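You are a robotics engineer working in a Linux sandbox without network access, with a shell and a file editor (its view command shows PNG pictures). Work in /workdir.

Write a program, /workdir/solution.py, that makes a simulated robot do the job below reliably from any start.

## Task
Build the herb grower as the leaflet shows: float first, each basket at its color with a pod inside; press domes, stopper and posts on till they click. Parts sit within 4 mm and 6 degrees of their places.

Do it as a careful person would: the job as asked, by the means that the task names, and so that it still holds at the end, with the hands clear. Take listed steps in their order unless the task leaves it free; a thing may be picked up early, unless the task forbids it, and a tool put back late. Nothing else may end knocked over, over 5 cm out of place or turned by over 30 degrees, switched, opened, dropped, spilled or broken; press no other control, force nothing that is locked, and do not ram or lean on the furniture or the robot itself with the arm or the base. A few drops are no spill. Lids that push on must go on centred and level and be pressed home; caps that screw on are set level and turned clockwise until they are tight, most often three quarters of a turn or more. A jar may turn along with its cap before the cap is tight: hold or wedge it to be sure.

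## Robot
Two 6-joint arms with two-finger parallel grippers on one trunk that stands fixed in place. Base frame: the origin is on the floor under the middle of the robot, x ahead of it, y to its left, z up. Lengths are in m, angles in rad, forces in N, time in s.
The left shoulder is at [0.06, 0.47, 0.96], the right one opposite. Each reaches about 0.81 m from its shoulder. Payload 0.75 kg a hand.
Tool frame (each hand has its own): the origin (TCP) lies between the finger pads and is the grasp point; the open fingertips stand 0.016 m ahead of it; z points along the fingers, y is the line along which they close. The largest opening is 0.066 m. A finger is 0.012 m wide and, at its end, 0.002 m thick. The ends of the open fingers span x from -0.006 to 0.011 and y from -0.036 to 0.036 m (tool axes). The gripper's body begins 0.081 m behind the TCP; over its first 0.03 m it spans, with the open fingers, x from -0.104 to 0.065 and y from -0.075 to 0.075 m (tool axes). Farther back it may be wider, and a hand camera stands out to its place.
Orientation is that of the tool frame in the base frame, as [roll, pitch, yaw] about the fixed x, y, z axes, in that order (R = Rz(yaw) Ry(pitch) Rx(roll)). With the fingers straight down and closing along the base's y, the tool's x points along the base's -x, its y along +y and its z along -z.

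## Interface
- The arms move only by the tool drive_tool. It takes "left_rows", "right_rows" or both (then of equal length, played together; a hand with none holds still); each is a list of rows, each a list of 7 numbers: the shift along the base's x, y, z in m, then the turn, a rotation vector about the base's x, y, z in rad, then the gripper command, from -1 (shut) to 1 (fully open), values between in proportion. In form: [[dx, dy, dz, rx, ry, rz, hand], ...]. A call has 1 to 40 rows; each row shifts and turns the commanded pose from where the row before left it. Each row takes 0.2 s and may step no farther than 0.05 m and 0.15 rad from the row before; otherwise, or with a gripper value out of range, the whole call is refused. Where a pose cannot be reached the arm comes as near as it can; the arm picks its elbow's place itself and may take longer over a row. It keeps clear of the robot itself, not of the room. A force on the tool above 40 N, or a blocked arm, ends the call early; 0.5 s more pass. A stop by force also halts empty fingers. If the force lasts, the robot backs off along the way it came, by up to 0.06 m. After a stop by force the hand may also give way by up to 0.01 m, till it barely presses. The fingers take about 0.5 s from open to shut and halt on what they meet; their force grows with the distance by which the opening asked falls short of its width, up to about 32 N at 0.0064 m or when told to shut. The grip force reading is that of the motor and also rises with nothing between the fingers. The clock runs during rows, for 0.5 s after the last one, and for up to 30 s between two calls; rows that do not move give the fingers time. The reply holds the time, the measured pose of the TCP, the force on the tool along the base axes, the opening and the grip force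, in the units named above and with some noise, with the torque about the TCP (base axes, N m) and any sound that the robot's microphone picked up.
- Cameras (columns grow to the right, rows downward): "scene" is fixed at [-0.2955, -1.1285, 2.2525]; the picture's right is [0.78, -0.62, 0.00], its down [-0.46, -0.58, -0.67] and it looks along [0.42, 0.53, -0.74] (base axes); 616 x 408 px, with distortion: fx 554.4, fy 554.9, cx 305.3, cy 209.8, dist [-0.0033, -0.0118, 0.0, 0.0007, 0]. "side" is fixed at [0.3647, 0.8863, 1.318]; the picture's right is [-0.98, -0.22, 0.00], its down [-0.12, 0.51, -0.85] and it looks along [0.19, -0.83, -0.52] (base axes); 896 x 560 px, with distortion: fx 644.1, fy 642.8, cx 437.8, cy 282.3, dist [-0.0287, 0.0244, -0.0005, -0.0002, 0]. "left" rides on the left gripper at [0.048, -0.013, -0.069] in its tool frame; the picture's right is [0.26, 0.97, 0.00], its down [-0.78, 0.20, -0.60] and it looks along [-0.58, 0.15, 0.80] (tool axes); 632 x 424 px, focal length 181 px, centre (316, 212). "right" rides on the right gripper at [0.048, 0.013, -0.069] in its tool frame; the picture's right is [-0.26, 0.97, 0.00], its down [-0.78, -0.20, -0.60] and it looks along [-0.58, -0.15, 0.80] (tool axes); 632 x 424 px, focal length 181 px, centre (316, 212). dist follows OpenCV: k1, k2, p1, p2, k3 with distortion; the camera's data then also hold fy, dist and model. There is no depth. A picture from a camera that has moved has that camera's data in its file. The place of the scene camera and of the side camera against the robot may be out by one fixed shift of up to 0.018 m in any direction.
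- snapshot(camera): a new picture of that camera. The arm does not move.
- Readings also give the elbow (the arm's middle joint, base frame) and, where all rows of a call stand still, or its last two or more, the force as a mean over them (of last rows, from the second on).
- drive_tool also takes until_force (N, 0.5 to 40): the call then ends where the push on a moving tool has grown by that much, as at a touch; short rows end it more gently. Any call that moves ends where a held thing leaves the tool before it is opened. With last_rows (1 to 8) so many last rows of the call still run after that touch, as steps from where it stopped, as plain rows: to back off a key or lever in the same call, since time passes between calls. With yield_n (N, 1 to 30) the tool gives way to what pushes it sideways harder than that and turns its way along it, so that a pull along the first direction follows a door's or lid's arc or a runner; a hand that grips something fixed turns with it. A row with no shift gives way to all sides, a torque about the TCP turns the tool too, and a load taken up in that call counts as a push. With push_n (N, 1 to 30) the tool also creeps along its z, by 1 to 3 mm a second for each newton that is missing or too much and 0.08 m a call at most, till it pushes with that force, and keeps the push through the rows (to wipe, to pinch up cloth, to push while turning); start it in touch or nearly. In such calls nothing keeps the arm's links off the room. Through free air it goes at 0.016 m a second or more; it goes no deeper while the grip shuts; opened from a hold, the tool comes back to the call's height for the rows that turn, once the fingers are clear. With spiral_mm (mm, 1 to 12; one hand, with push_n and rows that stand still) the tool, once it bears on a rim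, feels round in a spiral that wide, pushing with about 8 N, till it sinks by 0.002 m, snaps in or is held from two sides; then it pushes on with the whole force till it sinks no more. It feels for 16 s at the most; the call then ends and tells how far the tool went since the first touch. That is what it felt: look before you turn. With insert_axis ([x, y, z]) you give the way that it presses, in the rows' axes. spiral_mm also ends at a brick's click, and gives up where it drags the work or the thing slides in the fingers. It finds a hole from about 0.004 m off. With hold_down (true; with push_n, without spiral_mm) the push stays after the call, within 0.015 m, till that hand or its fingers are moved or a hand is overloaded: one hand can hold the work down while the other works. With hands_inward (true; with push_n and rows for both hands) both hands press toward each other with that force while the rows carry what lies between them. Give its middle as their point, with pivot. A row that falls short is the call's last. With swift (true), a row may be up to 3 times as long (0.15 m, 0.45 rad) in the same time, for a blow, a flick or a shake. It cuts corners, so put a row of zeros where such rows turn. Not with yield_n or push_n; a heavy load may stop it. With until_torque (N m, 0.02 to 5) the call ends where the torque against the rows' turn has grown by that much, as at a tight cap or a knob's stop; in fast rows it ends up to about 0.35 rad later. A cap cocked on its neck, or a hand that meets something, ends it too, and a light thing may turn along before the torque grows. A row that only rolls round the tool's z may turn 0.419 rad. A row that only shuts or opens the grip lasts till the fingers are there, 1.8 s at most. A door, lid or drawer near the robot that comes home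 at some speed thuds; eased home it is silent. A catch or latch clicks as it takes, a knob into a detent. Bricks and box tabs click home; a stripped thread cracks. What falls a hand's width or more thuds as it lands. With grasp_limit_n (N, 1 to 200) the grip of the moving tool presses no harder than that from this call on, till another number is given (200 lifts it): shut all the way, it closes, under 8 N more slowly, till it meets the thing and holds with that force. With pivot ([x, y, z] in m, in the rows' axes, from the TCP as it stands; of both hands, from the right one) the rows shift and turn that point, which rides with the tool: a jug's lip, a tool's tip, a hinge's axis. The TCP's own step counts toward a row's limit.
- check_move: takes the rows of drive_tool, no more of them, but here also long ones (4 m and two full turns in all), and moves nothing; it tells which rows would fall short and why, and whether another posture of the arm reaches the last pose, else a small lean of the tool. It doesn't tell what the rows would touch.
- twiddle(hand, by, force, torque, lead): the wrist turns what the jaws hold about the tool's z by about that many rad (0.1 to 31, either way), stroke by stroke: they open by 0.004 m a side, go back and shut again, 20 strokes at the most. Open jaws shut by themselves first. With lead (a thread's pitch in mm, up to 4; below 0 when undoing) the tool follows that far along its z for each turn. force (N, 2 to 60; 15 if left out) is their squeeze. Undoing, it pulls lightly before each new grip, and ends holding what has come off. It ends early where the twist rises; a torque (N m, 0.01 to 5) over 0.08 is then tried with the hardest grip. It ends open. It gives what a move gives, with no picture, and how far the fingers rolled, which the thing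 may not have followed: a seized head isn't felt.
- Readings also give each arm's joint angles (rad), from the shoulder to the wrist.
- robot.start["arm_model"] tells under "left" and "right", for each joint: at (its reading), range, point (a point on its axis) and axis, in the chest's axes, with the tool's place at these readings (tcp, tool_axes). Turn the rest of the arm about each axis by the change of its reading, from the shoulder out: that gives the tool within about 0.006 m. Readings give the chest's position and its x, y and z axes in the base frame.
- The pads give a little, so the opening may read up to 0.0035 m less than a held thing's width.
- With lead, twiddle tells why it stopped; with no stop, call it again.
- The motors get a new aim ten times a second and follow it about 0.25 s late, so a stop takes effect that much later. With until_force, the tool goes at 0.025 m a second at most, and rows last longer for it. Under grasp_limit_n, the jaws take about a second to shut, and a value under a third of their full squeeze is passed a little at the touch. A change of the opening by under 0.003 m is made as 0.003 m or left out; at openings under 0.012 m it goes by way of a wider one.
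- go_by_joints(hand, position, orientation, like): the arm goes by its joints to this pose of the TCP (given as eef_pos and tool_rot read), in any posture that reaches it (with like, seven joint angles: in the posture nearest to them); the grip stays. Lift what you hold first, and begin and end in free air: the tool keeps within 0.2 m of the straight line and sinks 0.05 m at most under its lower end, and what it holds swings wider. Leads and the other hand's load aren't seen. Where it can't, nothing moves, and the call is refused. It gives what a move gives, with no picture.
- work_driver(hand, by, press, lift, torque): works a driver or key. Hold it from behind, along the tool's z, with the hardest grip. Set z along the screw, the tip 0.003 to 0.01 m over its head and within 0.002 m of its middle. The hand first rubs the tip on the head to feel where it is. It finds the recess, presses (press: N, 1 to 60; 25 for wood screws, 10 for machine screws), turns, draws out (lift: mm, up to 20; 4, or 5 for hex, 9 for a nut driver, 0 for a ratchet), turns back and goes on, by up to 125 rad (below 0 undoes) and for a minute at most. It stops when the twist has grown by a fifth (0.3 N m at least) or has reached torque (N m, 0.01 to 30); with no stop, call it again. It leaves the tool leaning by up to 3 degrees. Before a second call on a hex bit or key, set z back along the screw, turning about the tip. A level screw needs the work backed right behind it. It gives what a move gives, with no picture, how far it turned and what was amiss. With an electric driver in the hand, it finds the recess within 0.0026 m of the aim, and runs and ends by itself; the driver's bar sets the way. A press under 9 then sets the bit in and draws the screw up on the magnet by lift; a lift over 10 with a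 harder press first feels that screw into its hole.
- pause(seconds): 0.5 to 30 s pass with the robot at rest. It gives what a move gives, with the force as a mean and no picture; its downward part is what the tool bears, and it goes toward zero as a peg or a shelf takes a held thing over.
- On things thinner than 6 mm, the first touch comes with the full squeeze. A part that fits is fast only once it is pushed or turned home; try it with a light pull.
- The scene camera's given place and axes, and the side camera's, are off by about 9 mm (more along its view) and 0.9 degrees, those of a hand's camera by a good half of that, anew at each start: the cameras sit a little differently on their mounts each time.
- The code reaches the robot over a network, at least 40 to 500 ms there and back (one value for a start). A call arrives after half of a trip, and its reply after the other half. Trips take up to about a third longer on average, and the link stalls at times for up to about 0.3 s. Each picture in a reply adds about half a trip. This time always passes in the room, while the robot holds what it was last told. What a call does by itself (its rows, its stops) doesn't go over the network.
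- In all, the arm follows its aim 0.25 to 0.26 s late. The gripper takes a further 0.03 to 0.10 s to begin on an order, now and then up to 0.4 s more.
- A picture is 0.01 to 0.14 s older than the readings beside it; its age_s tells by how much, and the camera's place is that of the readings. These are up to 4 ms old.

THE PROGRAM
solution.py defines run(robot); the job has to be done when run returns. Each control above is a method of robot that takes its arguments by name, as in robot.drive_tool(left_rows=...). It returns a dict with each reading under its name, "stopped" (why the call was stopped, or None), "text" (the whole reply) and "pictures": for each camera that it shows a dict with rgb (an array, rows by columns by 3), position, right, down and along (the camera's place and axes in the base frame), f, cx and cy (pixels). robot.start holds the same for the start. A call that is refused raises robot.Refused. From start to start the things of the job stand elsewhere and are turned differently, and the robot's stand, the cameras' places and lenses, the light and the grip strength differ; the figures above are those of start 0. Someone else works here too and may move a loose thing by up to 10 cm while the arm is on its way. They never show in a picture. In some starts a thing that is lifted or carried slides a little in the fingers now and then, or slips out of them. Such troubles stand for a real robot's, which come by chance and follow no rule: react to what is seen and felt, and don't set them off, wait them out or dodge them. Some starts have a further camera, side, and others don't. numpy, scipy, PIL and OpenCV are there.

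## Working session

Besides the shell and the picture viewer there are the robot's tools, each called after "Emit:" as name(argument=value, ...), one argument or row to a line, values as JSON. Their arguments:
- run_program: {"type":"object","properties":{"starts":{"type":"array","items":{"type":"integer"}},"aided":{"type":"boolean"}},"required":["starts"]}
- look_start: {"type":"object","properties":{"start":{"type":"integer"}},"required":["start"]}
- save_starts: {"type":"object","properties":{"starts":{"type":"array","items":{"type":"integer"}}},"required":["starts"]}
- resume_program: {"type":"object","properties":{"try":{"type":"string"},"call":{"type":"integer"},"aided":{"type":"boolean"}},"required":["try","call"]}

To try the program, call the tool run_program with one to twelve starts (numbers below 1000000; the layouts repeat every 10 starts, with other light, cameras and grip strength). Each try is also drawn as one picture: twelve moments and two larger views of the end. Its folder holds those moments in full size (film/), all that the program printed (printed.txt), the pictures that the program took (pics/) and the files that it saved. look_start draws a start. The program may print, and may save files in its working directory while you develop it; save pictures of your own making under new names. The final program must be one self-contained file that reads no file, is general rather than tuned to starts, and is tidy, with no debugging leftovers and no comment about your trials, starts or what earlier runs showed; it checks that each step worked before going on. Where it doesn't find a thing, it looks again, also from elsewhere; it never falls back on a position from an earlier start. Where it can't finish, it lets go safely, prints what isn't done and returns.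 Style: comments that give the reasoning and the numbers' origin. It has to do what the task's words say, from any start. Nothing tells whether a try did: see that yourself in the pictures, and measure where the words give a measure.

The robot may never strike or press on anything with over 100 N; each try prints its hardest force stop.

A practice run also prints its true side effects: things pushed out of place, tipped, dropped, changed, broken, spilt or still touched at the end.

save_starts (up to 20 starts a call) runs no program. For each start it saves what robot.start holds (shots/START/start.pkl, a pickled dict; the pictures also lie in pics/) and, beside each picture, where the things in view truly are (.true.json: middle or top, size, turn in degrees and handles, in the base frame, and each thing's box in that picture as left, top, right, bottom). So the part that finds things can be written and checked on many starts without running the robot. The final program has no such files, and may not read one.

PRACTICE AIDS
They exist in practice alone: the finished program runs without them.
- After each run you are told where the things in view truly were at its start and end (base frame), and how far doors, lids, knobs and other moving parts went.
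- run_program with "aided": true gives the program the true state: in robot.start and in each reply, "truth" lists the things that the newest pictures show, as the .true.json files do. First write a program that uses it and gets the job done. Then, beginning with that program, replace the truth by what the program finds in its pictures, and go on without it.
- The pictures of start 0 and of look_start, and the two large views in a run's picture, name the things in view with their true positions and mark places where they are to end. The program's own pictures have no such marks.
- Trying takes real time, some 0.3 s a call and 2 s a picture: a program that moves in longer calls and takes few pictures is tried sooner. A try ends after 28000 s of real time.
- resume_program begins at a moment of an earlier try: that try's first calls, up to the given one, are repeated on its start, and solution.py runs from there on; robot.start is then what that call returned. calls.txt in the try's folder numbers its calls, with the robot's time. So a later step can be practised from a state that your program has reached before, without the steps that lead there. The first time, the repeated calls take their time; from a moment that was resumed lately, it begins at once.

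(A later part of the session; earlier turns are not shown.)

```bash
cd /workdir && cat src/b_arm.py src/f_room.py
```

```text
# ---------------------------------------------------------------- the arms

# Link lengths as in robot.start["arm_model"]: upper arm (with its sideways kink), forearm, hand.
UPPER_ARM = np.array([0.0595, 0.0, 0.300])
FOREARM, HAND = 0.300, 0.1997
# The model's joint ranges less a margin. The elbow stays bent and the wrist kinked, because a
# straight one turns a millimetre of command into a large swing of the joints.
JOINT_RANGE = np.array([[-2.0, 2.0], [-1.7, 1.222], [0.50, 2.9], [-1.5, 1.5], [0.22, 2.12], [-2.97, 2.97]])
# The joints are position servos with dry friction. Their stiffness is in N m/rad; the rest is from
# moving them to and fro in free air: the lead (rad) by which a command must run ahead before a joint
# follows, and how that lead and the joint's sag grow with each N m of the arm's own weight.
STIFFNESS = np.array([43.0, 200.0, 230.0, 10.4, 37.0, 10.4])
LEAD = np.array([2.6, 4.3, 7.7, 2.2, 2.8, 3.0]) * 1e-3
LEAD_PER_TORQUE = np.array([0, 1.25, 0, 0, 0, 0]) * 1e-3
SAG_PER_TORQUE = np.array([0, 2.6, 2.0, 7.0, 5.0, 0]) * 1e-3
FULL_OPENING = 0.066


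class Arm:
    """One arm. All poses and joint angles that pass in and out of this class are the true ones,
    that is the readings corrected by the calibration."""

    def __init__(self, robot, name):
        self.robot, self.name = robot, name
        self.side = s = 1 if name == "left" else -1
        self.stated_shoulder = np.add(robot.start["arm_model"][name]["point"][1], robot.start["chest position"])
        self.stated_mount = pose([0.04775, -0.01266 * s, -0.06938], Rotation.from_matrix(np.transpose(
            [[0.2561 * s, 0.9666, 0], [-0.7761, 0.2056 * s, -0.5962], [-0.5763, 0.1528 * s, 0.8028]])).as_matrix())
        self.errors = np.zeros(15)              # what the calibration finds; see ARM_ERRORS
        self.picture, self.camera_shifts = robot.start["pictures"][name], []
        self.paints = None                      # the paints as its camera sees them
        self.grip = 1.0
        # The thing in the hand; its pose in the tool frame, by the latest picture and as it was
        # taken; the move that took it.
        self.held, self.hold, self.first_hold, self.took = None, None, None, None
        self.clicks = 0                         # how many have been heard
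        self.take_reading(robot.start)
        self.lose_command()

    # -- kinematics

    @property
    def shoulder(self):
        return self.stated_shoulder + self.errors[12:]

    def links(self, q):
        """Tool pose, and a point on and the direction of each joint's axis."""
        q = np.asarray(q, float)
        s = -self.side              # the left arm is the right one's mirror image
        waist = turn(2, s * q[..., 0])
        upper = waist @ turn(1, q[..., 1])
        fore = upper @ turn(1, q[..., 2])
        rolled = fore @ turn(2, s * q[..., 3])
        hand = rolled @ turn(1, q[..., 4]) @ turn(2, s * q[..., 5])
        elbow = self.shoulder + upper @ UPPER_ARM
        wrist = elbow + FOREARM * fore[..., 2]
        shoulder = np.broadcast_to(self.shoulder, wrist.shape)
        points = np.stack([shoulder, shoulder, elbow, wrist, wrist, wrist], -2)
        axes = np.stack([s * waist[..., 2], waist[..., 1], waist[..., 1],
                         s * fore[..., 2], rolled[..., 1], s * hand[..., 2]], -2)
        return pose(wrist + HAND * hand[..., 2], hand), points, axes

    def fk(self, q):
        return self.links(q)[0]

    def ik(self, T):
        """Joint angles for tool poses, elbow up; beyond reach the elbow comes out straight."""
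        s = -self.side
        wrist = T[..., :3, 3] - HAND * T[..., :3, 2] - self.shoulder
        upper, kink = norm(UPPER_ARM), np.arctan2(UPPER_ARM[0], UPPER_ARM[2])
        bend = np.arccos(np.clip(((wrist ** 2).sum(-1) - upper ** 2 - FOREARM ** 2) / (2 * upper * FOREARM), -1, 1))
        azimuth = np.arctan2(wrist[..., 1], wrist[..., 0])
        lift = (np.arctan2(norm(wrist[..., :2]), wrist[..., 2])
                - np.arctan2(FOREARM * np.sin(bend), upper + FOREARM * np.cos(bend)))
        M = np.swapaxes(turn(2, azimuth) @ turn(1, lift + bend), -1, -2) @ T[..., :3, :3]
        return np.stack([s * azimuth, lift - kink, bend + kink, s * np.arctan2(M[..., 1, 2], M[..., 0, 2]),
                         np.arccos(np.clip(M[..., 2, 2], -1, 1)), s * np.arctan2(M[..., 2, 1], -M[..., 2, 0])], -1)

    def slack(self, q):
        """How far joint angles stay inside their ranges; below 0 they are out of reach."""
        read = q - self.errors[:6]
        return np.minimum(read - JOINT_RANGE[:, 0], JOINT_RANGE[:, 1] - read).min(-1)

    def camera_at(self, read, errors):
        """The hand camera's pose at these joint readings if the arm had these errors."""
        T = self.fk(read + errors[..., :6]) @ nudged(self.stated_mount, errors[..., 6:12])
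        return shifted(T, errors[..., 12:] - self.errors[12:])

    def give(self, q, force, at=(0, 0, 0)):
        """How far the joints yield to a force on a point of the tool frame."""
        T, points, axes = self.links(q)
        return (np.cross(place(T, at)[..., None, :] - points, force[..., None, :]) * axes).sum(-1) / STIFFNESS

    def rest(self, q):
        """How far beyond its command each joint comes to rest, and by how much more or less through friction."""
        T, points, axes = self.links(q)
        elbow, wrist = points[..., 2, :], points[..., 3, :]
        torque = 0
        for joint, middle, weight in ((1, (self.shoulder + elbow) / 2, 7.8), (2, (elbow + wrist) / 2, 7.8),
                                      (5, place(T, [0, 0, -0.11]), 8.8)):
            moment = (np.cross(middle[..., None, :] - points, -weight * UP) * axes).sum(-1)
            torque = torque + moment * (np.arange(6) <= joint)
        load = self.give(q, -self.held.shape.weight * UP) if self.held else 0
        return SAG_PER_TORQUE * torque + load, LEAD + LEAD_PER_TORQUE * np.abs(torque)

    # -- readings

    def take_reading(self, reply):
        self.reply = reply
        # The position reading is finer than the joints', the joints' turn finer than the angles'.
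        joints = np.delete(reply[self.name + "_joint angles"], 2)
        self.read = self.ik(pose(reply[self.name + "_eef_pos"] + self.errors[12:], self.fk(joints)[:3, :3]))
        self.opening = reply[self.name + "_grip_width"]
        if self.held:
            self.held.pose = self.tool @ self.hold

    @property
    def q(self):
        return self.read + self.errors[:6]

    @property
    def tool(self):
        return self.fk(self.q)

    @property
    def tcp(self):
        return self.tool[:3, 3]

    def listen(self, reply):
        self.clicks += bool(re.search("heard:.*(snap|click)", reply["text"]))
        return reply

    def look(self):
        self.picture = picture = self.listen(self.robot.snapshot(camera=self.name))["pictures"][self.name]
        axes = Rotation.from_matrix(np.transpose([picture["right"], picture["down"], picture["along"]])).as_matrix()
        stated = pose(picture["position"], axes) @ inverse(self.stated_mount)
        # The camera's stated place is the freshest reading there is, but for a fixed shift.
        self.camera_shifts.append(stated[:3, 3] - self.reply[self.name + "_eef_pos"])
        return View(self, picture, self.ik(shifted(stated, self.errors[12:] - np.median(self.camera_shifts, 0))))

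    def imagine(self, T):
        """The view from another tool pose, to tell what it would show; its pixels mean nothing."""
        return View(self, self.picture, self.ik(T) - self.errors[:6])

    # -- commands

    def lose_command(self):
        """Rows count from the robot's last command, which it does not tell. At first and after a
        stop it is only known to be near the tool; the next moves show where."""
        self.command = self.read - self.rest(self.read)[0]
        self.command_variance = 20.0            # in units of one move's own scatter, squared
        self.drag = np.zeros(6)                 # which way each joint was last pulled, -1 to 1

    def send(self, commands, grip=None, **options):
        """Plays joint commands, one a row, with a new grip from the second row on. Returns the text
        of what ended the call early, if anything."""
        poses = [self.fk(self.command)]
        for T in self.fk(commands):
            last = poses[-1]
            step = gap(last, T)
            pieces = int(max(norm(step[:3]) / 0.048, norm(step[3:]) / 0.145)) + 1
            poses += [nudged(last, step * k / pieces) for k in range(1, pieces + 1)]
        poses = np.array(poses)
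        rows = np.c_[gap(poses[:-1], poses[1:]).round(7), np.full(len(poses) - 1, self.grip)]
        if grip is not None:
            rows[1:, 6] = self.grip = grip
        self.command = commands[-1]
        for part in np.array_split(rows, (len(rows) + 39) // 40):
            reply = self.listen(self.robot.drive_tool(**{self.name + "_rows": part.tolist()}, **options))
            self.take_reading(reply)
            if reply["stopped"] or "out of reach" in reply["text"]:
                self.lose_command()
                return reply["stopped"] or "out of reach"
        return None

    def paced(self, start, path, pace):
        """A path cut into rows of pace metres, easing in and out."""
        path = np.vstack([start, path])
        steps = gap(self.fk(path[:-1]), self.fk(path[1:]))
        length = np.r_[0, np.cumsum(np.maximum(norm(steps[:, :3]), 0.33 * norm(steps[:, 3:])) + 1e-9)]
        marks = [0.0]
        while marks[-1] < length[-1]:
            done = marks[-1]
            marks.append(done + min(pace, 5 * MM + 1.2 * done, 2 * MM + 0.55 * (length[-1] - done)))
        return np.transpose([np.interp(marks[1:], length, angles) for angles in path.T])

    def follow(self, *paths, pace=0.03, free=True, push=0):
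        """Runs along paths of joint angles, each joint's command leading by its friction. In free air
        the place where the arm comes to rest corrects the idea of where the command lies. push adds
        to the commands, to press."""
        rows = self.q[None]
        for path in paths:
            rows = np.vstack([rows, self.paced(rows[-1], path, pace)])
        rows = rows - self.errors[:6]
        # A joint turns round only for more than 1 mrad, which is about the noise of its reading.
        drags, turning = [], rows[0]
        for row in rows[1:]:
            moved = (np.abs(row - turning) > 1e-3) | ((row - turning) * self.drag > 0) & (np.abs(self.drag) == 1)
            self.drag = np.where(moved, np.sign(row - turning), self.drag)
            turning = np.where(moved, row, turning)
            drags.append(self.drag)
        sag, lead = self.rest(rows[1:])
        commands = rows[1:] - sag + lead * np.array(drags) + push
        start = self.read
        stop = self.send(np.vstack([commands, commands[-1]]))
        if free and not stop:
            # Only a joint that did move tells where its command is; one that stuck only bounds it.
            miss = self.read - rows[-1]
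            slid = ((self.read - start) * self.drag > 1.5e-3) | (miss * self.drag < 0)
            beyond = miss - np.clip(miss, lead[-1] * (self.drag - 1), lead[-1] * (self.drag + 1))
            gain = self.command_variance / (self.command_variance + 1)
            self.command = self.command + gain * np.where(slid, miss, beyond)
            self.command_variance = gain + 0.04
        return stop

    def line(self, target, start=None):
        """Joint angles along the straight way to a tool pose."""
        start = self.tool if start is None else start
        step = gap(start, target)
        count = int(max(norm(step[:3]) / 0.005, norm(step[3:]) / 0.03)) + 1
        return self.ik(nudged(start, step * np.linspace(0, 1, count + 1)[1:, None]))

    def swing(self, q, start=None):
        """Joint angles along the way that turns each joint evenly."""
        start = self.q if start is None else start
        return np.linspace(start, q, int(np.abs(q - start).max() / 0.025) + 2)[1:]

    def settle(self, target, within=1.0 * MM, tries=3):
        """Corrects the last millimetres to a pose in free air. Each move scatters by 0.7 mm."""
        for _ in range(tries):
            miss = gap(self.tool, target)
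            if norm(miss[:2]) < within and abs(miss[2]) < 2 * within and norm(miss[3:]) < 12 * within:
                break
            self.follow(self.line(target), pace=0.008)

    def press(self, over, force, at):
        """Bears down with a force, at a point of the tool frame, keeping over a pose. The joints'
        commands run ahead by just what that force bends them, so that nothing pushes sideways."""
        target = shifted(over, (self.tcp[2] - over[2, 3] - 1.5 * MM) * UP)
        return self.follow(self.line(target), pace=1 * MM, free=False, push=self.give(self.q, -force * UP, at))

    def ease(self, grip=None, **options):
        """Takes the joints' commands back to where friction alone holds the arm still."""
        self.drag = np.zeros(6)
        return self.send(np.tile(self.read - self.rest(self.read)[0], (4, 1)), grip, **options)

    def set_opening(self, width):
        self.ease(float(np.clip(2 * width / FULL_OPENING - 1, -1, 1)))

    def shut(self, force):
        self.ease(-1.0, grasp_limit_n=force)


# ---------------------------------------------------------------- moving among things

TABLE = 0.74                # the worktop's nominal height; it is measured again after the survey
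HEADINGS = np.arange(-180, 180, 15) * DEG


def hand_spheres(opening, side):
    """The hand as spheres in the tool frame (rows of x, y, z and radius), from its outline in pictures."""
    rows = []
    for z in (15, 12, 8, 3, -3, -10, -19, -30, -44, -61):
        radius = np.interp(z, (-72, -40, 16), (12, 9.5, 1))
        back, front = np.interp(z, (-40, 16), (-23, -1.5)), np.interp(z, (-40, 16), (28, 6.5))
        rows += [(x, y * (opening / MM / 2 + radius), z, radius)
                 for x in np.linspace(back + radius, front - radius, 3) for y in (1, -1)]
    rows += [(x, y * (opening / MM / 2 + 24), z, 13) for x in (-4, 12) for y in (1, -1) for z in (-49, -66)]
    rows += [(x, y, -85, 14) for x in (-10, 13) for y in range(-63, 64, 21)]            # the fingers' rail
    rows += [(52, -13 * side, -80, 18), (35, -13 * side, -100, 20)]                     # camera
    rows += [(x, y, -115, 24) for x in (-102, -80, -50) for y in (-8, 8)]               # bracket
    rows += [(-15, 0, z, 32) for z in (-120, -150, -180, -205)]                         # motor and wrist
    return np.array(rows) * MM


class Room:
    """What stands on the table, and the ways round it."""

    def __init__(self):
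        self.table = TABLE
        self.things = []
        self.work = []          # the trough and what is mounted on it

    def move_work(self, before, after):
        for thing in self.work:
            thing.pose = after @ inverse(before) @ thing.pose

    def distance(self, points, without=(), table=True):
        """Distances from points to the nearest thing, good up to 5 cm."""
        flat = points.reshape(-1, 3)
        distance = flat[:, 2] - self.table if table else np.ones(len(flat))
        for thing in self.things:
            if thing not in without:
                near = norm(flat - thing.middle) < thing.shape.radius + 0.05
                if near.any():
                    distance[near] = np.minimum(distance[near], thing.distance(flat[near], 0.05))
        return distance.reshape(points.shape[:-1])

    def clearance(self, arm, q, opening, without=(), loaded=False, table=True):
        """The least distance of the arm, and if loaded of what it holds, from all else."""
        T, joints, _ = arm.links(q)
        spheres = hand_spheres(opening, arm.side)
        if loaded and arm.held:
            spheres = np.vstack([spheres, np.c_[carry(arm.hold, arm.held.shape.skin), 0 * arm.held.shape.skin[:, 0]]])
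        share = np.linspace(0, 1, 6)[:, None]
        forearm = joints[..., 2:3, :] * share + joints[..., 3:4, :] * (1 - share)
        points = np.concatenate([carry(T, spheres[:, :3]), forearm], -2)
        return (self.distance(points, [*without, arm.held], table) - np.r_[spheres[:, 3], [0.035] * 6]).min(-1)

    def way(self, arm, goal, opening):
        """Paths from where the arm is to joint angles: the shortest that keeps 15 mm from everything.
        Where it must, the hand rises, and draws in toward the shoulder to be able to."""
        def raised(q, height, inward):
            T = arm.fk(q)
            home = unit((arm.shoulder - T[:3, 3]) * [1, 1, 0])
            options = arm.ik(shifted(T, max(0, height - T[2, 3]) * UP + home * (inward + np.arange(0, 0.2, 0.01))[:, None]))
            return options[np.argmax(arm.slack(options) > 0)]

        ends = self.clearance(arm, np.array([arm.q, goal]), opening, loaded=True)
        best, best_score = None, -np.inf
        for inward, height in itertools.product((0, 0.06, 0.14), self.table + np.arange(0, 0.38, 0.04)):
            up, down = raised(arm.q, height, inward), raised(goal, height, inward)
            paths = [arm.line(arm.fk(up)), arm.swing(down, up), arm.line(arm.fk(goal), arm.fk(down))]
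            q = np.vstack(paths)
            if arm.slack(q).min() < min(0, arm.slack(arm.q)) - 0.03 or np.abs(np.diff(q, axis=0)).max() > 0.2:
                continue
            # Near its ends a way need not be freer than they are.
            tcp = arm.fk(q)[:, :3, 3]
            wanted = np.minimum(15 * MM, (ends - 1.5 * MM + 0.2 * norm(tcp[:, None] - tcp[[0, -1]])).min(1))
            spare = min(0, (self.clearance(arm, q, opening, loaded=True) - wanted).min())
            score = 100 * spare - norm(np.diff(tcp, axis=0)).sum()
            if score > best_score:
                best, best_score, best_spare = [path for path in paths if len(path) > 1] or paths[-1:], score, spare
            if spare == 0:
                break
        if best is None or best_spare < -6 * MM:
            raise Trouble(f"there is no free way for the {arm.name} arm")
        return best

    def travel(self, arm, target):
        # Empty fingers take the opening last asked for as they set out.
        paths = self.way(arm, arm.ik(target), arm.opening if arm.held else (arm.grip + 1) / 2 * FULL_OPENING)
        stop = arm.follow(*paths, pace=0.03 if arm.held else 0.045)
        if stop:
            raise Trouble(f"the {arm.name} arm was stopped on its way ({stop})")

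    def lookouts(self, arm, point, distance):
        """Tool poses that show a point in the clear top of the picture from about a distance."""
        heading, tilt, far = (a.ravel() for a in np.meshgrid(HEADINGS, np.arange(-15, 50, 15) * DEG, distance * np.array([1, 1.3])))
        R = tool_axes(heading, tilt)
        sight = R @ arm.stated_mount[:3, :3] @ unit(np.array([0, -0.62, 1]))
        T = pose(point - far[:, None] * sight - R @ arm.stated_mount[:3, 3], R)
        keep = arm.slack(arm.ik(T)) > 0.03
        keep[keep] = self.clearance(arm, arm.ik(T[keep]), arm.opening, loaded=True) > 0.025
        return T[keep], sight[keep], far[keep]

    def in_sight(self, arm, T, thing):
        """The points of a thing's edges that a picture from a tool pose would show."""
        others = [other.at(T @ arm.hold) if other is arm.held else other for other in self.things]
        return arm.imagine(T).edges(thing, others)[0]

    def look_at(self, arm, thing, distance, earlier=()):
        """A picture that shows much of a thing, from a side that the earlier pictures did not show."""
        T, sight, far = self.lookouts(arm, thing.middle, distance)
        if not len(T):
            raise Trouble(f"the {arm.name} hand cannot look at the {thing.name}")
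        score = -0.12 * np.abs(arm.ik(T) - arm.q).max(-1) - 3 * far - 0.3 * norm(sight[:, :2])
        if earlier:
            score += np.min([norm(sight - unit(thing.middle - view.eye)) + 0.15 * norm(T[:, :3, 0] - view.tool[:3, 0])
                             for view in earlier], axis=0)
        best = np.argsort(-score)[:30 if thing.shape.round else 90]
        shown = np.array([len(self.in_sight(arm, T[k], thing)) for k in best])
        self.travel(arm, T[best[np.argmax(score[best] + (1 if thing.shape.round else 3) * shown / (shown.max() + 1))]])
        return arm.look()
```

```bash
cd /workdir && cat src/a_head.py src/c_view.py; sed -n 130,202p src/c_shape.py; cat src/dev_log.py; cat dev/nv.py
```

```text
"""Builds the herb grower: float, deck, baskets, pods, domes, stopper, posts and lamp bar.

Lengths are in metres and angles in radians; a pose is a 4 x 4 matrix in the base frame.
"""
import copy
import functools
import itertools
import re

import cv2
import numpy as np
from scipy.ndimage import map_coordinates
from scipy.sparse import coo_matrix
from scipy.sparse.csgraph import connected_components
from scipy.spatial import ConvexHull
from scipy.spatial.transform import Rotation

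MM = 1e-3
DEG = np.pi / 180
UP = np.array([0.0, 0.0, 1.0])


class Trouble(Exception):
    """A step that did not work; the caller looks again and tries once more."""


# ---------------------------------------------------------------- geometry

def turn(axis, angle):
    """Rotation matrices about axis 0, 1 or 2, for an angle or an array of angles."""
    angle = np.asarray(angle, float)
    i, j = (axis + 1) % 3, (axis + 2) % 3
    R = np.zeros(angle.shape + (3, 3))
    R[..., axis, axis] = 1
    R[..., i, i] = R[..., j, j] = np.cos(angle)
    R[..., j, i] = np.sin(angle)
    R[..., i, j] = -R[..., j, i]
    return R


def pose(position=(0, 0, 0), R=np.eye(3)):
    position, R = np.asarray(position, float), np.asarray(R, float)
    T = np.zeros(np.broadcast_shapes(position.shape[:-1], R.shape[:-2]) + (4, 4))
    T[..., :3, :3], T[..., :3, 3], T[..., 3, 3] = R, position, 1
    return T


def inverse(T):
    R = np.swapaxes(T[..., :3, :3], -1, -2)
    return pose(-(R @ T[..., :3, 3:])[..., 0], R)


def carry(T, points):
    """Points of a frame (n x 3) in the axes that its pose, or each of its poses, is given in."""
    return np.asarray(points, float) @ np.swapaxes(T[..., :3, :3], -1, -2) + T[..., None, :3, 3]


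def place(T, point):
    return T[..., :3, :3] @ np.asarray(point, float) + T[..., :3, 3]


def shifted(T, shift):
    return pose(T[..., :3, 3] + shift, T[..., :3, :3])


def spin(vector):
    return Rotation.from_rotvec(vector).as_matrix()


def spin_of(R):
    return Rotation.from_matrix(R).as_rotvec()


def nudged(T, step):
    """The pose shifted by step[:3] and turned about its own origin by step[3:]."""
    return pose(T[..., :3, 3] + step[..., :3], spin(step[..., 3:]) @ T[..., :3, :3])


def gap(A, B):
    """The step that takes pose A to pose B."""
    R = B[..., :3, :3] @ np.swapaxes(A[..., :3, :3], -1, -2)
    return np.concatenate([B[..., :3, 3] - A[..., :3, 3], spin_of(R)], -1)


def norm(v):
    return np.linalg.norm(v, axis=-1)


def unit(v):
    return v / np.maximum(norm(v), 1e-12)[..., None]


def heading_of(T):
    return np.arctan2(T[1, 0], T[0, 0])


def lean_of(T):
    """Angle between a frame's z and the vertical."""
    return np.arccos(np.clip(T[2, 2], -1, 1))


def tool_axes(heading, tilt):
    """Fingers down, closing level, with the camera looking toward the heading. A positive tilt
    swings the fingers forward, which lowers the camera and lengthens the reach."""
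    return turn(2, heading) @ turn(1, np.pi - np.asarray(tilt))




# ---------------------------------------------------------------- pictures

# A finger's blade and its root, as fitted to their outline in the hand camera's pictures: corners
# in tool x, y beyond the pad, and tool z.
FINGER = [np.array(corners) * MM for corners in (
    [(x, y, 16.8) for x in (-1.7, 9) for y in (-1, 2.7)] + [(-22, 3.5, -42), (23, 2, -32), (19, 24.5, -35)],
    [(-20, 4, -42), (-16, 11, -91), (39, 3, -66), (19, -1, -36), (24, 12, -43), (22.5, 34, -40), (36, 12, -68), (-14, 47, -72)])]

# Colours as measured in pictures, against the camera's white: the logarithms of red/green, of
# blue/green and of the brightness, then how far each varies with the shading.
PAINTS = {"white": (0.0, -0.01, -0.15, 0.035, 0.035, 0.2), "grey": (-0.015, 0.045, -0.72, 0.03, 0.03, 0.3),
          "clear": (-0.09, 0.04, -0.5, 0.03, 0.03, 0.2), "table": (0.155, -0.135, -1.0, 0.045, 0.045, 0.25),
          "peat": (0.28, -0.22, -1.4, 0.05, 0.05, 0.35), "bamboo": (0.14, -0.34, -0.31, 0.05, 0.07, 0.15),
          "cork": (0.27, -0.38, -0.7, 0.06, 0.07, 0.3), "orange": (0.68, -0.65, -1.06, 0.15, 0.15, 0.3),
          "green": (-0.48, -0.62, -1.4, 0.18, 0.25, 0.6), "purple": (0.3, 0.65, -1.25, 0.13, 0.22, 0.6),
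          "yellow": (0.22, -0.9, -0.9, 0.11, 0.25, 0.55), "red": (1.0, -0.03, -1.45, 0.33, 0.12, 0.6),
          "blue": (-0.42, 0.45, -1.15, 0.12, 0.12, 0.55), "other": (0.0, 0.0, -1.5, 0.6, 0.6, 1.2)}
LIT_TRAY = (-0.025, 0.048, -0.58)           # the open part of a tray, likewise


def hue_of(rgb):
    shade = np.log(np.asarray(rgb, np.float32) + 8)
    return shade @ np.float32([[1, 0, 1 / 3], [-1, -1, 1 / 3], [0, 1, 1 / 3]])


class View:
    """A hand camera's picture, with the joint readings that it was taken at."""

    def __init__(self, arm, picture, read):
        self.arm, self.read, self.opening = arm, read, arm.opening
        self.rgb = np.ascontiguousarray(picture["rgb"][..., :3])
        self.f, self.centre = picture["f"], np.array([picture["cx"], picture["cy"]]) - 0.5
        self.labels = self.labelled = None
        self.update()

    def tone(self):
        """On a log scale a step counts the same in light and shade. Colour counts double, as the
        clear domes differ from the tray in little else."""
        shade = np.log(self.rgb.astype(np.float32) + 30)
        return 2 * shade - shade.mean(-1, keepdims=True)

    def update(self):
        self.tool = self.arm.fk(self.read + self.arm.errors[:6])
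        self.camera = self.arm.camera_at(self.read, self.arm.errors)
        self.eye = self.camera[:3, 3]
        self.clear = np.zeros(self.rgb.shape[:2], np.uint8)
        self.clear[2:-2, 2:-2] = 1
        for piece, side in itertools.product(FINGER, (1, -1)):
            corners = (piece + [0, self.opening / 2, 0]) * [1, side, 1]
            pixels = np.clip(self.project(carry(self.tool, corners))[0], -2e4, 2e4)
            cv2.fillConvexPoly(self.clear, cv2.convexHull(np.int32(pixels)), 0)

    def without_fingers(self):
        view = copy.copy(self)
        view.clear = np.pad(np.ones_like(self.clear[2:-2, 2:-2]), 2)
        return view

    def shows(self, paints):
        """Whether each pixel's likeliest paint is one of these."""
        if self.labelled is not self.arm.paints:
            hue = hue_of(cv2.GaussianBlur(self.rgb, (3, 3), 0))
            costs = [cv2.transform(np.square(hue - p[:3]), 0.5 / np.square([p[3:]])) + np.log(p[3:]).sum() for p in self.arm.paints]
            self.labels, self.labelled = np.argmin(costs, 0).astype(np.uint8), self.arm.paints
            self.labels[(self.rgb.min(-1) > 215) & (self.rgb.max(-1) > 250)] = list(PAINTS).index("white")
        return np.isin(list(PAINTS), paints)[self.labels]

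    def project(self, points):
        """Pixels and depths of points."""
        local = (points - self.eye) @ self.camera[:3, :3]
        depth = np.maximum(local[..., 2], 1e-6)
        return self.centre + self.f * local[..., :2] / depth[..., None], depth

    def rays(self, pixels):
        flat = (np.asarray(pixels, float) - self.centre) / self.f
        return unit(np.concatenate([flat, np.ones_like(flat[..., :1])], -1) @ self.camera[:3, :3].T)

    def at(self, image, pixels):
        """An image's nearest values at pixels; those outside it take the border's."""
        column = np.clip(pixels[..., 0] + 0.5, 0, image.shape[1] - 1).astype(int)
        return image[np.clip(pixels[..., 1] + 0.5, 0, image.shape[0] - 1).astype(int), column]

    def unhidden(self, points, things):
        """Which points no thing stands in front of."""
        steps = np.r_[np.arange(1, 30, 2), np.arange(30, 340, 4)] * MM
        toward, seen = unit(self.eye - points), np.ones(len(points), bool)
        for thing in things:
            # Most things are nowhere near the sight lines, and of the others only the box needs walking through.
            near = np.flatnonzero(seen & (norm(np.cross(thing.middle - points, toward)) < thing.shape.radius))
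            if len(near):
                start, along = carry(inverse(thing.pose), points[near]), toward[near] @ thing.pose[:3, :3] + 1e-12
                ends = np.sort((thing.shape.box[:, None] - start) / along, 0)
                enter, leave = np.maximum(ends[0].max(1), 0), np.minimum(ends[1].min(1), norm(self.eye - points[near]))
                far = enter[:, None] + steps[steps < (leave - enter).max()]
                ray, k = np.nonzero(far < leave[:, None])
                seen[near[ray[thing.shape.distance(start[ray] + far[ray, k, None] * along[ray]) < -0.3 * MM]]] = False
        return seen

    def edges(self, thing, others):
        """The thing's edges that this picture can show: their points, and the normals of the planes
        through them and the eye."""
        rows = thing.shape.edges(place(inverse(thing.pose), self.eye))
        points = carry(thing.pose, rows[:, :3])
        planes = np.cross(rows[:, 3:] @ thing.pose[:3, :3].T, unit(points - self.eye))
        pixels, depth = self.project(points)
        keep = (self.at(self.clear, pixels) > 0) & (depth > 0.03) & (norm(planes) > 0.2)
        keep[keep] = self.unhidden(points[keep], [other for other in others if other is not thing] + [thing] * (not thing.shape.clear))
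        return points[keep], unit(planes[keep])

    def steps_near(self, points, planes, reach):
        """Looks across each edge for a step in the picture, about reach pixels to either side.
        Returns how far off it is (pixels), how sure it is (0 to 1), and pixels per metre there."""
        pixels, depth = self.project(points)
        across = (planes @ self.camera[:3, :3])[:, :2]
        scale, across = self.f / depth / norm(across), unit(across)
        offsets = np.arange(-int(4 * reach + 4), int(4 * reach + 5)) / 2
        line = pixels[:, None] + offsets[:, None] * across[:, None]
        beside = (across[:, ::-1] * [1, -1])[:, None]
        tone = sum(cv2.remap(self.tone, np.float32(line + k * beside), None, cv2.INTER_LINEAR) for k in (-1, 0, 1)) / 3
        step = norm(tone[:, 3:] - tone[:, :-3]) * (self.at(self.clear, line[:, 3:]) & self.at(self.clear, line[:, :-3]))
        before, here, after, offsets = step[:, :-2], step[:, 1:-1], step[:, 2:], offsets[2:-3] + 0.25
        # Grain makes steps of about 0.03; from 0.1 on a step is surely an edge.
        sure = ((here > before) & (here >= after) & (before > 0) & (after > 0)) * here ** 2 / (here ** 2 + 0.07 ** 2)
        best = (sure * here ** 0.3 * np.exp(-0.5 * (offsets / reach) ** 2)).argmax(1)
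        before, here, after, sure = (a[np.arange(len(best)), best] for a in (before, here, after, sure))
        return offsets[best] + 0.25 * (after - before) / np.maximum(2 * here - before - after, 1e-6) * (sure > 0), sure, scale
        height = low + (6 * along + TIP_REACH) * across
        grasps.append(pinch([0, 0, height], 0, tilt, 6 * across - short, width, cost=short / 8))
    return grasps + [pinch([0, 0, height], 0, side * tilt, 5, diameter, cost=0.2)
                     for height, diameter in girths for tilt in range(75, 151, 15) for side in (1, -1)]


def pushes_on(height, width=0):
    """Ways to press on a round thing at a height: the lower corner of the fingertips bears on its axis,
    or, with the fingers shut on a pin of that width, on the shoulder beside the pin."""
    return [Grasp(pose((height * UP - R @ (TIP + [np.clip(tilt / 3, -TIP_REACH, TIP_REACH), 0, 0])) * MM, R), width * MM, 3 * width * MM)
            for tilt in range(-40, 41, 5) for R in [tool_axes(0, tilt * DEG)]]


class Shape:
    """A part's solids and the lines printed on it. Its origin is the middle of its foot. rests lists
    the ways it may be found: by how many degrees it leans, and how high its support usually is."""

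    def __init__(self, *solids, marks=(), hidden=(), clear=False, weight=0.1, rests=((0, 0),), grasps=(), pushes=(), squeeze=32):
        self.solids, self.clear, self.weight = solids + tuple(hidden), clear, weight
        self.grasps, self.pushes, self.squeeze = list(grasps), list(pushes), squeeze
        self.shown, self.rests = solids, [(lean * DEG, height * MM) for lean, height in rests]
        self.round = len(solids) == 1 and isinstance(solids[0], Turned)
        self.lines = np.vstack([solid.lines for solid in solids] + list(marks))
        corners = np.vstack([solid.box for solid in self.solids]) * MM
        self.box = np.array([corners.min(0), corners.max(0)])
        self.middle, self.height = self.box.mean(0), self.box[1, 2]
        self.radius = norm(self.box[1] - self.middle)
        # Points all over it, some 8 mm apart, to tell what it would touch.
        points = np.vstack([self.lines[:, :3]] + [solid.limbs(np.array([*eye, 0]))[:, :3]
                                                   for solid in solids for eye in ((1, 0), (0, 1))])
        self.skin = points[np.unique(np.round(points / (8 * MM)), axis=0, return_index=True)[1]]

    def distance(self, points):
        return np.min([solid.distance(points) for solid in self.solids], axis=0)

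    def edges(self, eye):
        return np.vstack([self.lines] + [solid.limbs(eye) for solid in self.shown])

    def resting(self, spot, lean=0.0, yaw=0.0):
        """Its pose with its middle over a spot of a level surface, leaning toward the yaw."""
        R = turn(2, yaw) @ turn(1, lean)
        lowest = (self.lines[:, :3] @ turn(1, lean)[2]).min() if lean else 0
        return pose(spot - R @ self.middle * [1, 1, 0] - lowest * UP, R)


class Thing:
    def __init__(self, name, shape, paints=(), T=None):
        self.name, self.shape, self.paints, self.pose = name, shape, paints, T
        self.views = []         # close pictures of it where it is now
        self.clicked, self.presses = False, 0
        self.askew = False      # it may sit otherwise than believed, so it has to be set down and taken anew
        self.rested = False     # it has been set down on a level place
        self.doubts = 0         # how often a close look found it less clearly than usual

    def seen_by(self, arm):
        """The two arms disagree by a few millimetres, so each measures for itself what it handles."""
        return len(self.views) > 1 and self.views[0].arm is arm

    def at(self, T):
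        return Thing(self.name, self.shape, self.paints, T)

    @property
    def middle(self):
        return place(self.pose, self.shape.middle)

    def distance(self, points, beyond=0.02):
        """Signed distances of points from the thing; for those farther off, just a bound."""
        local = (points - self.pose[:3, 3]) @ self.pose[:3, :3]
        distance = np.maximum(self.shape.box[0] - local, local - self.shape.box[1]).max(-1)
        near = distance < beyond
        if near.any():
            distance[near] = self.shape.distance(local[near])
        return distance


import pickle as _pickle, time as _time
np.set_printoptions(precision=1,suppress=True,linewidth=220)
_D={}
def say(*a):
    if 'out' not in _D: _D['out']=open('out.txt','w')
    print(f"{_D.get('t',0):.0f}",*[round(float(x),2) if isinstance(x,(float,np.floating)) else x for x in a],file=_D['out'],flush=True)
def note(tag,view,things,room):
    if 'notes' not in _D: _D['notes']=open('notes.pkl','wb')
    say(f'  [{_D["pics"]}]',tag)
    _pickle.dump(dict(tag=tag,pic=_D['pics'],t=_D['t'],errors=view.arm.errors,paints=view.arm.paints,read=view.read,things=[(t.name,t.pose) for t in things],room=[(t.name,t.pose) for t in room.things],table=room.table),_D['notes']); _D['notes'].flush()
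class Log:
    def __init__(s,robot):
        s.r=robot; s.start=robot.start; s.Refused=robot.Refused; s.f=open('log.pkl','wb'); s.n=0; s.put('start',{},robot.start); _D['pics']=-1
    def put(s,name,kw,r):
        r=dict(r); r['pictures']={c:{k:v for k,v in p.items() if k!='rgb'} for c,p in r.get('pictures',{}).items()}; r['wall']=_time.time(); r['cpu']=_time.process_time()
        _pickle.dump((name,kw,r),s.f); s.f.flush(); _D['t']=r.get('time_s',_D.get('t',0))
        if name=='snapshot': _D['pics']+=1
        extra=[l for l in r.get('text','').split('\n') if name not in('start','snapshot') and l and not l.startswith(('time_s','left_','right_','chest','left joints allow','right joints allow','stops so far'))]
        if extra: say('   !',s.n,' | '.join(extra)[:300])
    def __getattr__(s,name):
        def f(**kw):
            r=getattr(s.r,name)(**kw); s.n+=1; s.put(name,kw,r); return r
        return f
# note viewer / replay: N=Run('008_start39'); N.view(k) = View of picture k; N.show([note numbers])
import sys,os,pickle,time
sys.path.insert(0,'/workdir/dev'); sys.path.insert(0,'/workdir')
import util; from util import sheet
from core import load,FakeRobot
exec(load('a_head','b_arm','c_shape','c_parts','c_view','d_calib','e_fit','e_find','f_room','g_plan','h_eyes','i_hands'))
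np.set_printoptions(precision=1,suppress=True,linewidth=200)
def say(*a): print(*[round(float(x),2) if isinstance(x,(float,np.floating)) else x for x in a])
def note(*a): pass
SHP={'trough':TROUGH,'deck':DECK,'lamp bar':LAMP,'float':FLOAT,'stopper':STOPPER,'pod':POD,'dome':DOME,'post':POST,'small tray':SMALL_TRAY,'large tray':LARGE_TRAY,'leaflet':LEAFLET}
PT={'trough':['white'],'deck':['bamboo'],'lamp bar':['white'],'float':['cork','orange'],'stopper':['blue'],'pod':['peat'],'dome':['clear'],'post':[],'small tray':['grey','clear'],'large tray':['grey','clear','bamboo'],'leaflet':['white']}
TN={'stoneware trough':'trough','level float':'float','planting deck':'deck','peat pod':'pod','humidity dome':'dome'}
def mk(n,T): return Thing(n,SHP.get(n,BASKET),PT.get(n,[n.split()[0]]),T)
def draw(v,things,others=(),k=3,box=None):
    im=cv2.resize(v.rgb,None,fx=k,fy=k,interpolation=cv2.INTER_CUBIC); im=(255*(im/255.)**.8).astype(np.uint8)
    cs,_=cv2.findContours(cv2.resize(v.clear,None,fx=k,fy=k,interpolation=0),cv2.RETR_LIST,1); cv2.drawContours(im,cs,-1,(255,0,255),1)
    for t in things:
        p,n=v.edges(t,[*things,*others])
        if len(p)==0: continue
        uv=v.project(p)[0]; off,sure,sc=v.steps_near(p,n,1)
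        for a,o,s in zip(uv,off,sure): cv2.circle(im,tuple(np.int32((a+.5)*k*8-4)),10,(0,255,0) if abs(o)<1 and s>.5 else (255,255,0) if s>.5 else (0,200,255),-1,cv2.LINE_AA,3)
    if box is not None:
        t=things[0] if box is True or isinstance(box,(int,float)) else box; m=8 if box is True or not isinstance(box,(int,float)) else box
        uv=v.project(carry(t.pose,t.shape.skin))[0]; lo=np.clip(uv.min(0)-m,0,[600,400]).astype(int)*k; hi=np.clip(uv.max(0)+m,20,[632,424]).astype(int)*k; im=im[lo[1]:hi[1],lo[0]:hi[0]]
    return im
def tiles(ims,n,size=320,labels=None,name='/workdir/v/a.png'):
    sheet([cv2.resize(i,None,fx=size/max(i.shape[:2]),fy=size/max(i.shape[:2]),interpolation=cv2.INTER_AREA) if i.size else np.zeros((9,9,3),np.uint8) for i in ims],n,labels=labels,name=name)
class Run:
    def __init__(s,d):
        s.d=d if '/' in d else '/workdir/runs/'+d; s.L=util.calls(s.d); s.P=util.pics(s.d,load=False); s.R=FakeRobot(s.L[0][2]); s.arms={h:Arm(s.R,h) for h in('left','right')}; s.N=[]; s.V={}
        if os.path.exists(s.d+'/notes.pkl'):
            f=open(s.d+'/notes.pkl','rb')
            while True:
                try: s.N.append(pickle.load(f))
                except Exception: break
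        for h,a in s.arms.items(): a.camera_shifts=[]
        for n in s.N:
            c=[k for k in range(max(0,n['pic']-25),min(n['pic']+1,len(s.P)))]
            n['k']=min(c,key=lambda k:np.abs(np.delete(s.P[k]['read'][s.P[k]['cam']+'_joint angles'],2)-n['read']).max()-1e-4*k); a=s.arms[s.P[n['k']]['cam']]; a.errors=n['errors']; a.paints=n['paints'] if 'paints' in n else np.float32(np.array(list(PAINTS.values()))+np.r_[n['white'],0,0,0])
    def view(s,k):
        if k not in s.V:
            p=dict(s.P[k]); p['rgb']=cv2.imread(p['file'])[...,::-1].copy(); a=s.arms[p['cam']]; a.take_reading(p['read']); s.R.snapshot=lambda camera:{'pictures':{camera:p},'text':''}
            s.V[k]=v=a.look(); v.k=k; v.t=p['read']['time_s']
        return s.V[k]
    def find(s,tag='',name='',t0=0,t1=1e9): return [n for n in s.N if tag in n['tag'] and t0<=n['t']<=t1 and (not name or any(name in x for x,_ in n['things'][:1]))]
    def scene(s,n):
        v=s.view(n['k']); T=[mk(*x) for x in n['things']]; O=[mk(*x) for x in n['room'] if not any(x[0]==y[0] and norm(x[1][:3,3]-y[1][:3,3])<.004 for y in n['things'])]; return v,T,O
    def pic(s,n,box=None):
        v,T,O=s.scene(n); return draw(v,T,O,box=box)
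    def truth(s,k,name):
        return [t for t in s.P[k]['truth'] or [] if name.split()[0] in t['name']]
def show(items,n=4,size=380,box=None):
    tiles([r.pic(x,box) for r,x in items],n,size,[f"{r.d[-2:]} t{x['t']:.0f} k{x['k']} {x['tag']}" for r,x in items])
def tname(n): return {'trough':'stoneware trough','float':'level float','deck':'planting deck','pod':'peat pod','dome':'humidity dome'}.get(n,n.replace(' basket',' seed basket'))
def nearest_truth(L,t):
    c=[x for x in L or [] if x['name']==tname(t.name)]
    return min(c,key=lambda x:norm(t.middle-x['centre'])) if c else None
def tcentre(t): return t.middle-(.003+.001)*t.pose[:3,2]*(t.shape is DECK)-.001*t.pose[:3,2]*(t.shape in(TROUGH,LAMP))*0
def gauge(r,arm):
    """rigid map from my frame to the true one, from all close looks of this arm"""
    A=[];B=[]
    for n in r.N:
        if n['tag'] in('inspect','hover','set down','stock') and (r.P[n['k']]['cam']==arm or n['tag']=='stock'):
            for x in (n['things'] if n['tag']!='stock' else n['room']):
                t=mk(*x); tr=nearest_truth(r.P[n['k']]['truth'] if n['tag']!='stock' else r.L[0][2]['truth'],t)
                if tr and tr['tilt']<3 and norm(t.middle-tr['centre'])<.02 and (n['tag']!='stock' or (t.middle[1]>-.05)==(arm=='left')): A.append(tcentre(t)); B.append(tr['centre'])
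    A,B=np.array(A),np.array(B); m=A.mean(0); J=np.concatenate([np.tile(np.eye(3),(len(A),1,1)),np.cross(np.eye(3)[None],(A-m)[:,None]).transpose(0,2,1)],2).reshape(-1,6)
    x=np.linalg.solve(J.T@J+np.diag([0,0,0,.05,.05,.003]),J.T@(B-A).ravel()); return nudged(pose(m),x)@pose(-m),np.std((B-A).ravel()-J@x)
def recal(r):
    import pickle; E=pickle.load(open('/workdir/dev/cal.pkl','rb'))[r.d.split('/')[-1]]
    for a,e in zip(r.arms.values(),E): a.errors=e
    r.V={}
```

```bash
cd /workdir && sed -n 100,131p src/c_shape.py; cat dev/ed.py; cat dev/tr.py; cat build.sh; ls exp
```

```text
    def limbs(self, eye):
        return np.zeros((0, 6))


# A fingertip, from its outline in pictures (mm): its middle in the tool frame, and half its width.
TIP, TIP_REACH = np.array([2.4, 0, 16]), 3.4


class Grasp:
    """The tool's pose in a thing's frame, the thing's width there, how far the fingers open beforehand,
    and how much the planner shuns it."""

    def __init__(self, T, width, opening, cost=0.0):
        self.pose, self.width, self.opening, self.cost = T, width, opening, cost


def pinch(point, heading, tilt, depth, width, play=11, cost=0.0):
    """A grasp whose fingertips go by a depth beyond a point of the thing."""
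    R = tool_axes(heading * DEG, tilt * DEG)
    return Grasp(pose((point - R @ (TIP - depth * UP)) * MM, R), width * MM, (width + play) * MM, cost)


def round_grasps(low, width, *girths):
    """Grasps at all angles to a round thing's axis. From its top end the corners of the fingertips
    come down to the height low; at the edge of the reach they may also stop short.
    From its side or foot they take it at one of the girths, each a height and a diameter."""
    grasps = []
    for tilt, short in [(tilt, 0) for tilt in range(-60, 61, 10)] + [(35, 0), (45, 0), (45, 6), (50, 6), (55, 6)]:
        across, along = abs(np.sin(tilt * DEG)), np.cos(tilt * DEG)
        height = low + (6 * along + TIP_REACH) * across
        grasps.append(pinch([0, 0, height], 0, tilt, 6 * across - short, width, cost=short / 8))
def sub(f,a,b,n=1):
    f='/workdir/src/'+f+'.py'; s=open(f).read(); assert a in s,(f,a); open(f,'w').write(s.replace(a,b,n))
def between(f,a,b,new):
    f='/workdir/src/'+f+'.py'; s=open(f).read(); i=s.index(a); j=s.index(b,i+1) if b else len(s); open(f,'w').write(s[:i]+new+s[j:])
# trace: out.txt lines interleaved with the truth of a thing relative to a base. tr.py RUN t0 t1 thing base [grep]
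import sys,re; sys.path.insert(0,'/workdir'); import util, numpy as np
def trace(run,t0,t1,name,base,pat='',near=None):
    d='/workdir/runs/'+run; L=util.calls(d); t=0; T={}
    for nm,kw,rep in L:
        t=rep.get('time_s',t)
        if rep.get('truth'): T[round(t)]=rep['truth']
    for l in open(d+'/out.txt'):
        m=re.match(r'(\d+) ',l)
        if not m or not t0<=int(m[1])<=t1 or not re.search(pat,l): continue
        tr=T.get(int(m[1]),[]); B=[x for x in tr if base in x['name']]; A=[x for x in tr if name in x['name']]; s=''
        if A and B:
            a,b=min(((a,b) for a in A for b in B),key=lambda p:np.linalg.norm(np.subtract(p[0]['centre'],p[1]['centre'])+(1 if near is None else 0)*0)) if near is None else (min(A,key=lambda a:np.linalg.norm(np.subtract(a['centre'][:2],near))),B[0])
            y=np.radians(b['yaw']); v=np.subtract(a['centre'],b['centre'])*1000; c,sn=np.cos(y),np.sin(y)
            s=f"TRUE {c*v[0]+sn*v[1]:.1f} {-sn*v[0]+c*v[1]:.1f} {v[2]:.0f} yaw {(a['yaw']-b['yaw']+180)%360-180:.0f} tilt {a['tilt']} z{[round(z*1000) for z in a['foot_top_z']]}" if name in('deck','lamp') else f"TRUE {v.round()} tilt {a['tilt']} at {np.round(np.array(a['centre'])*1000)}"
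        print(l.strip()[:125],' ',s)
if __name__=='__main__':
    a=sys.argv; trace(a[1],int(a[2]),int(a[3]),a[4],a[5],a[6] if len(a)>6 else '',eval(a[7]) if len(a)>7 else None)
#!/bin/bash
# build.sh [extra exp files] : concatenates src/*.py into solution.py; FINAL=1 strips the dev parts
cd /workdir; : > solution.py
for n in a_head b_arm c_shape c_parts c_view d_calib e_fit e_find f_room g_plan h_eyes i_hands j_job; do cat src/$n.py >> solution.py; done
if [ -n "$FINAL" ]; then sed -i '/#dev$/d' solution.py; else cat src/dev_log.py >> solution.py; for n in "$@"; do cat exp/$n.py >> solution.py; done; fi
python -m py_compile solution.py && wc -l solution.py
base0.py
e1.py
e2.py
e3.py
e4.py
e5.py
rub.py
```

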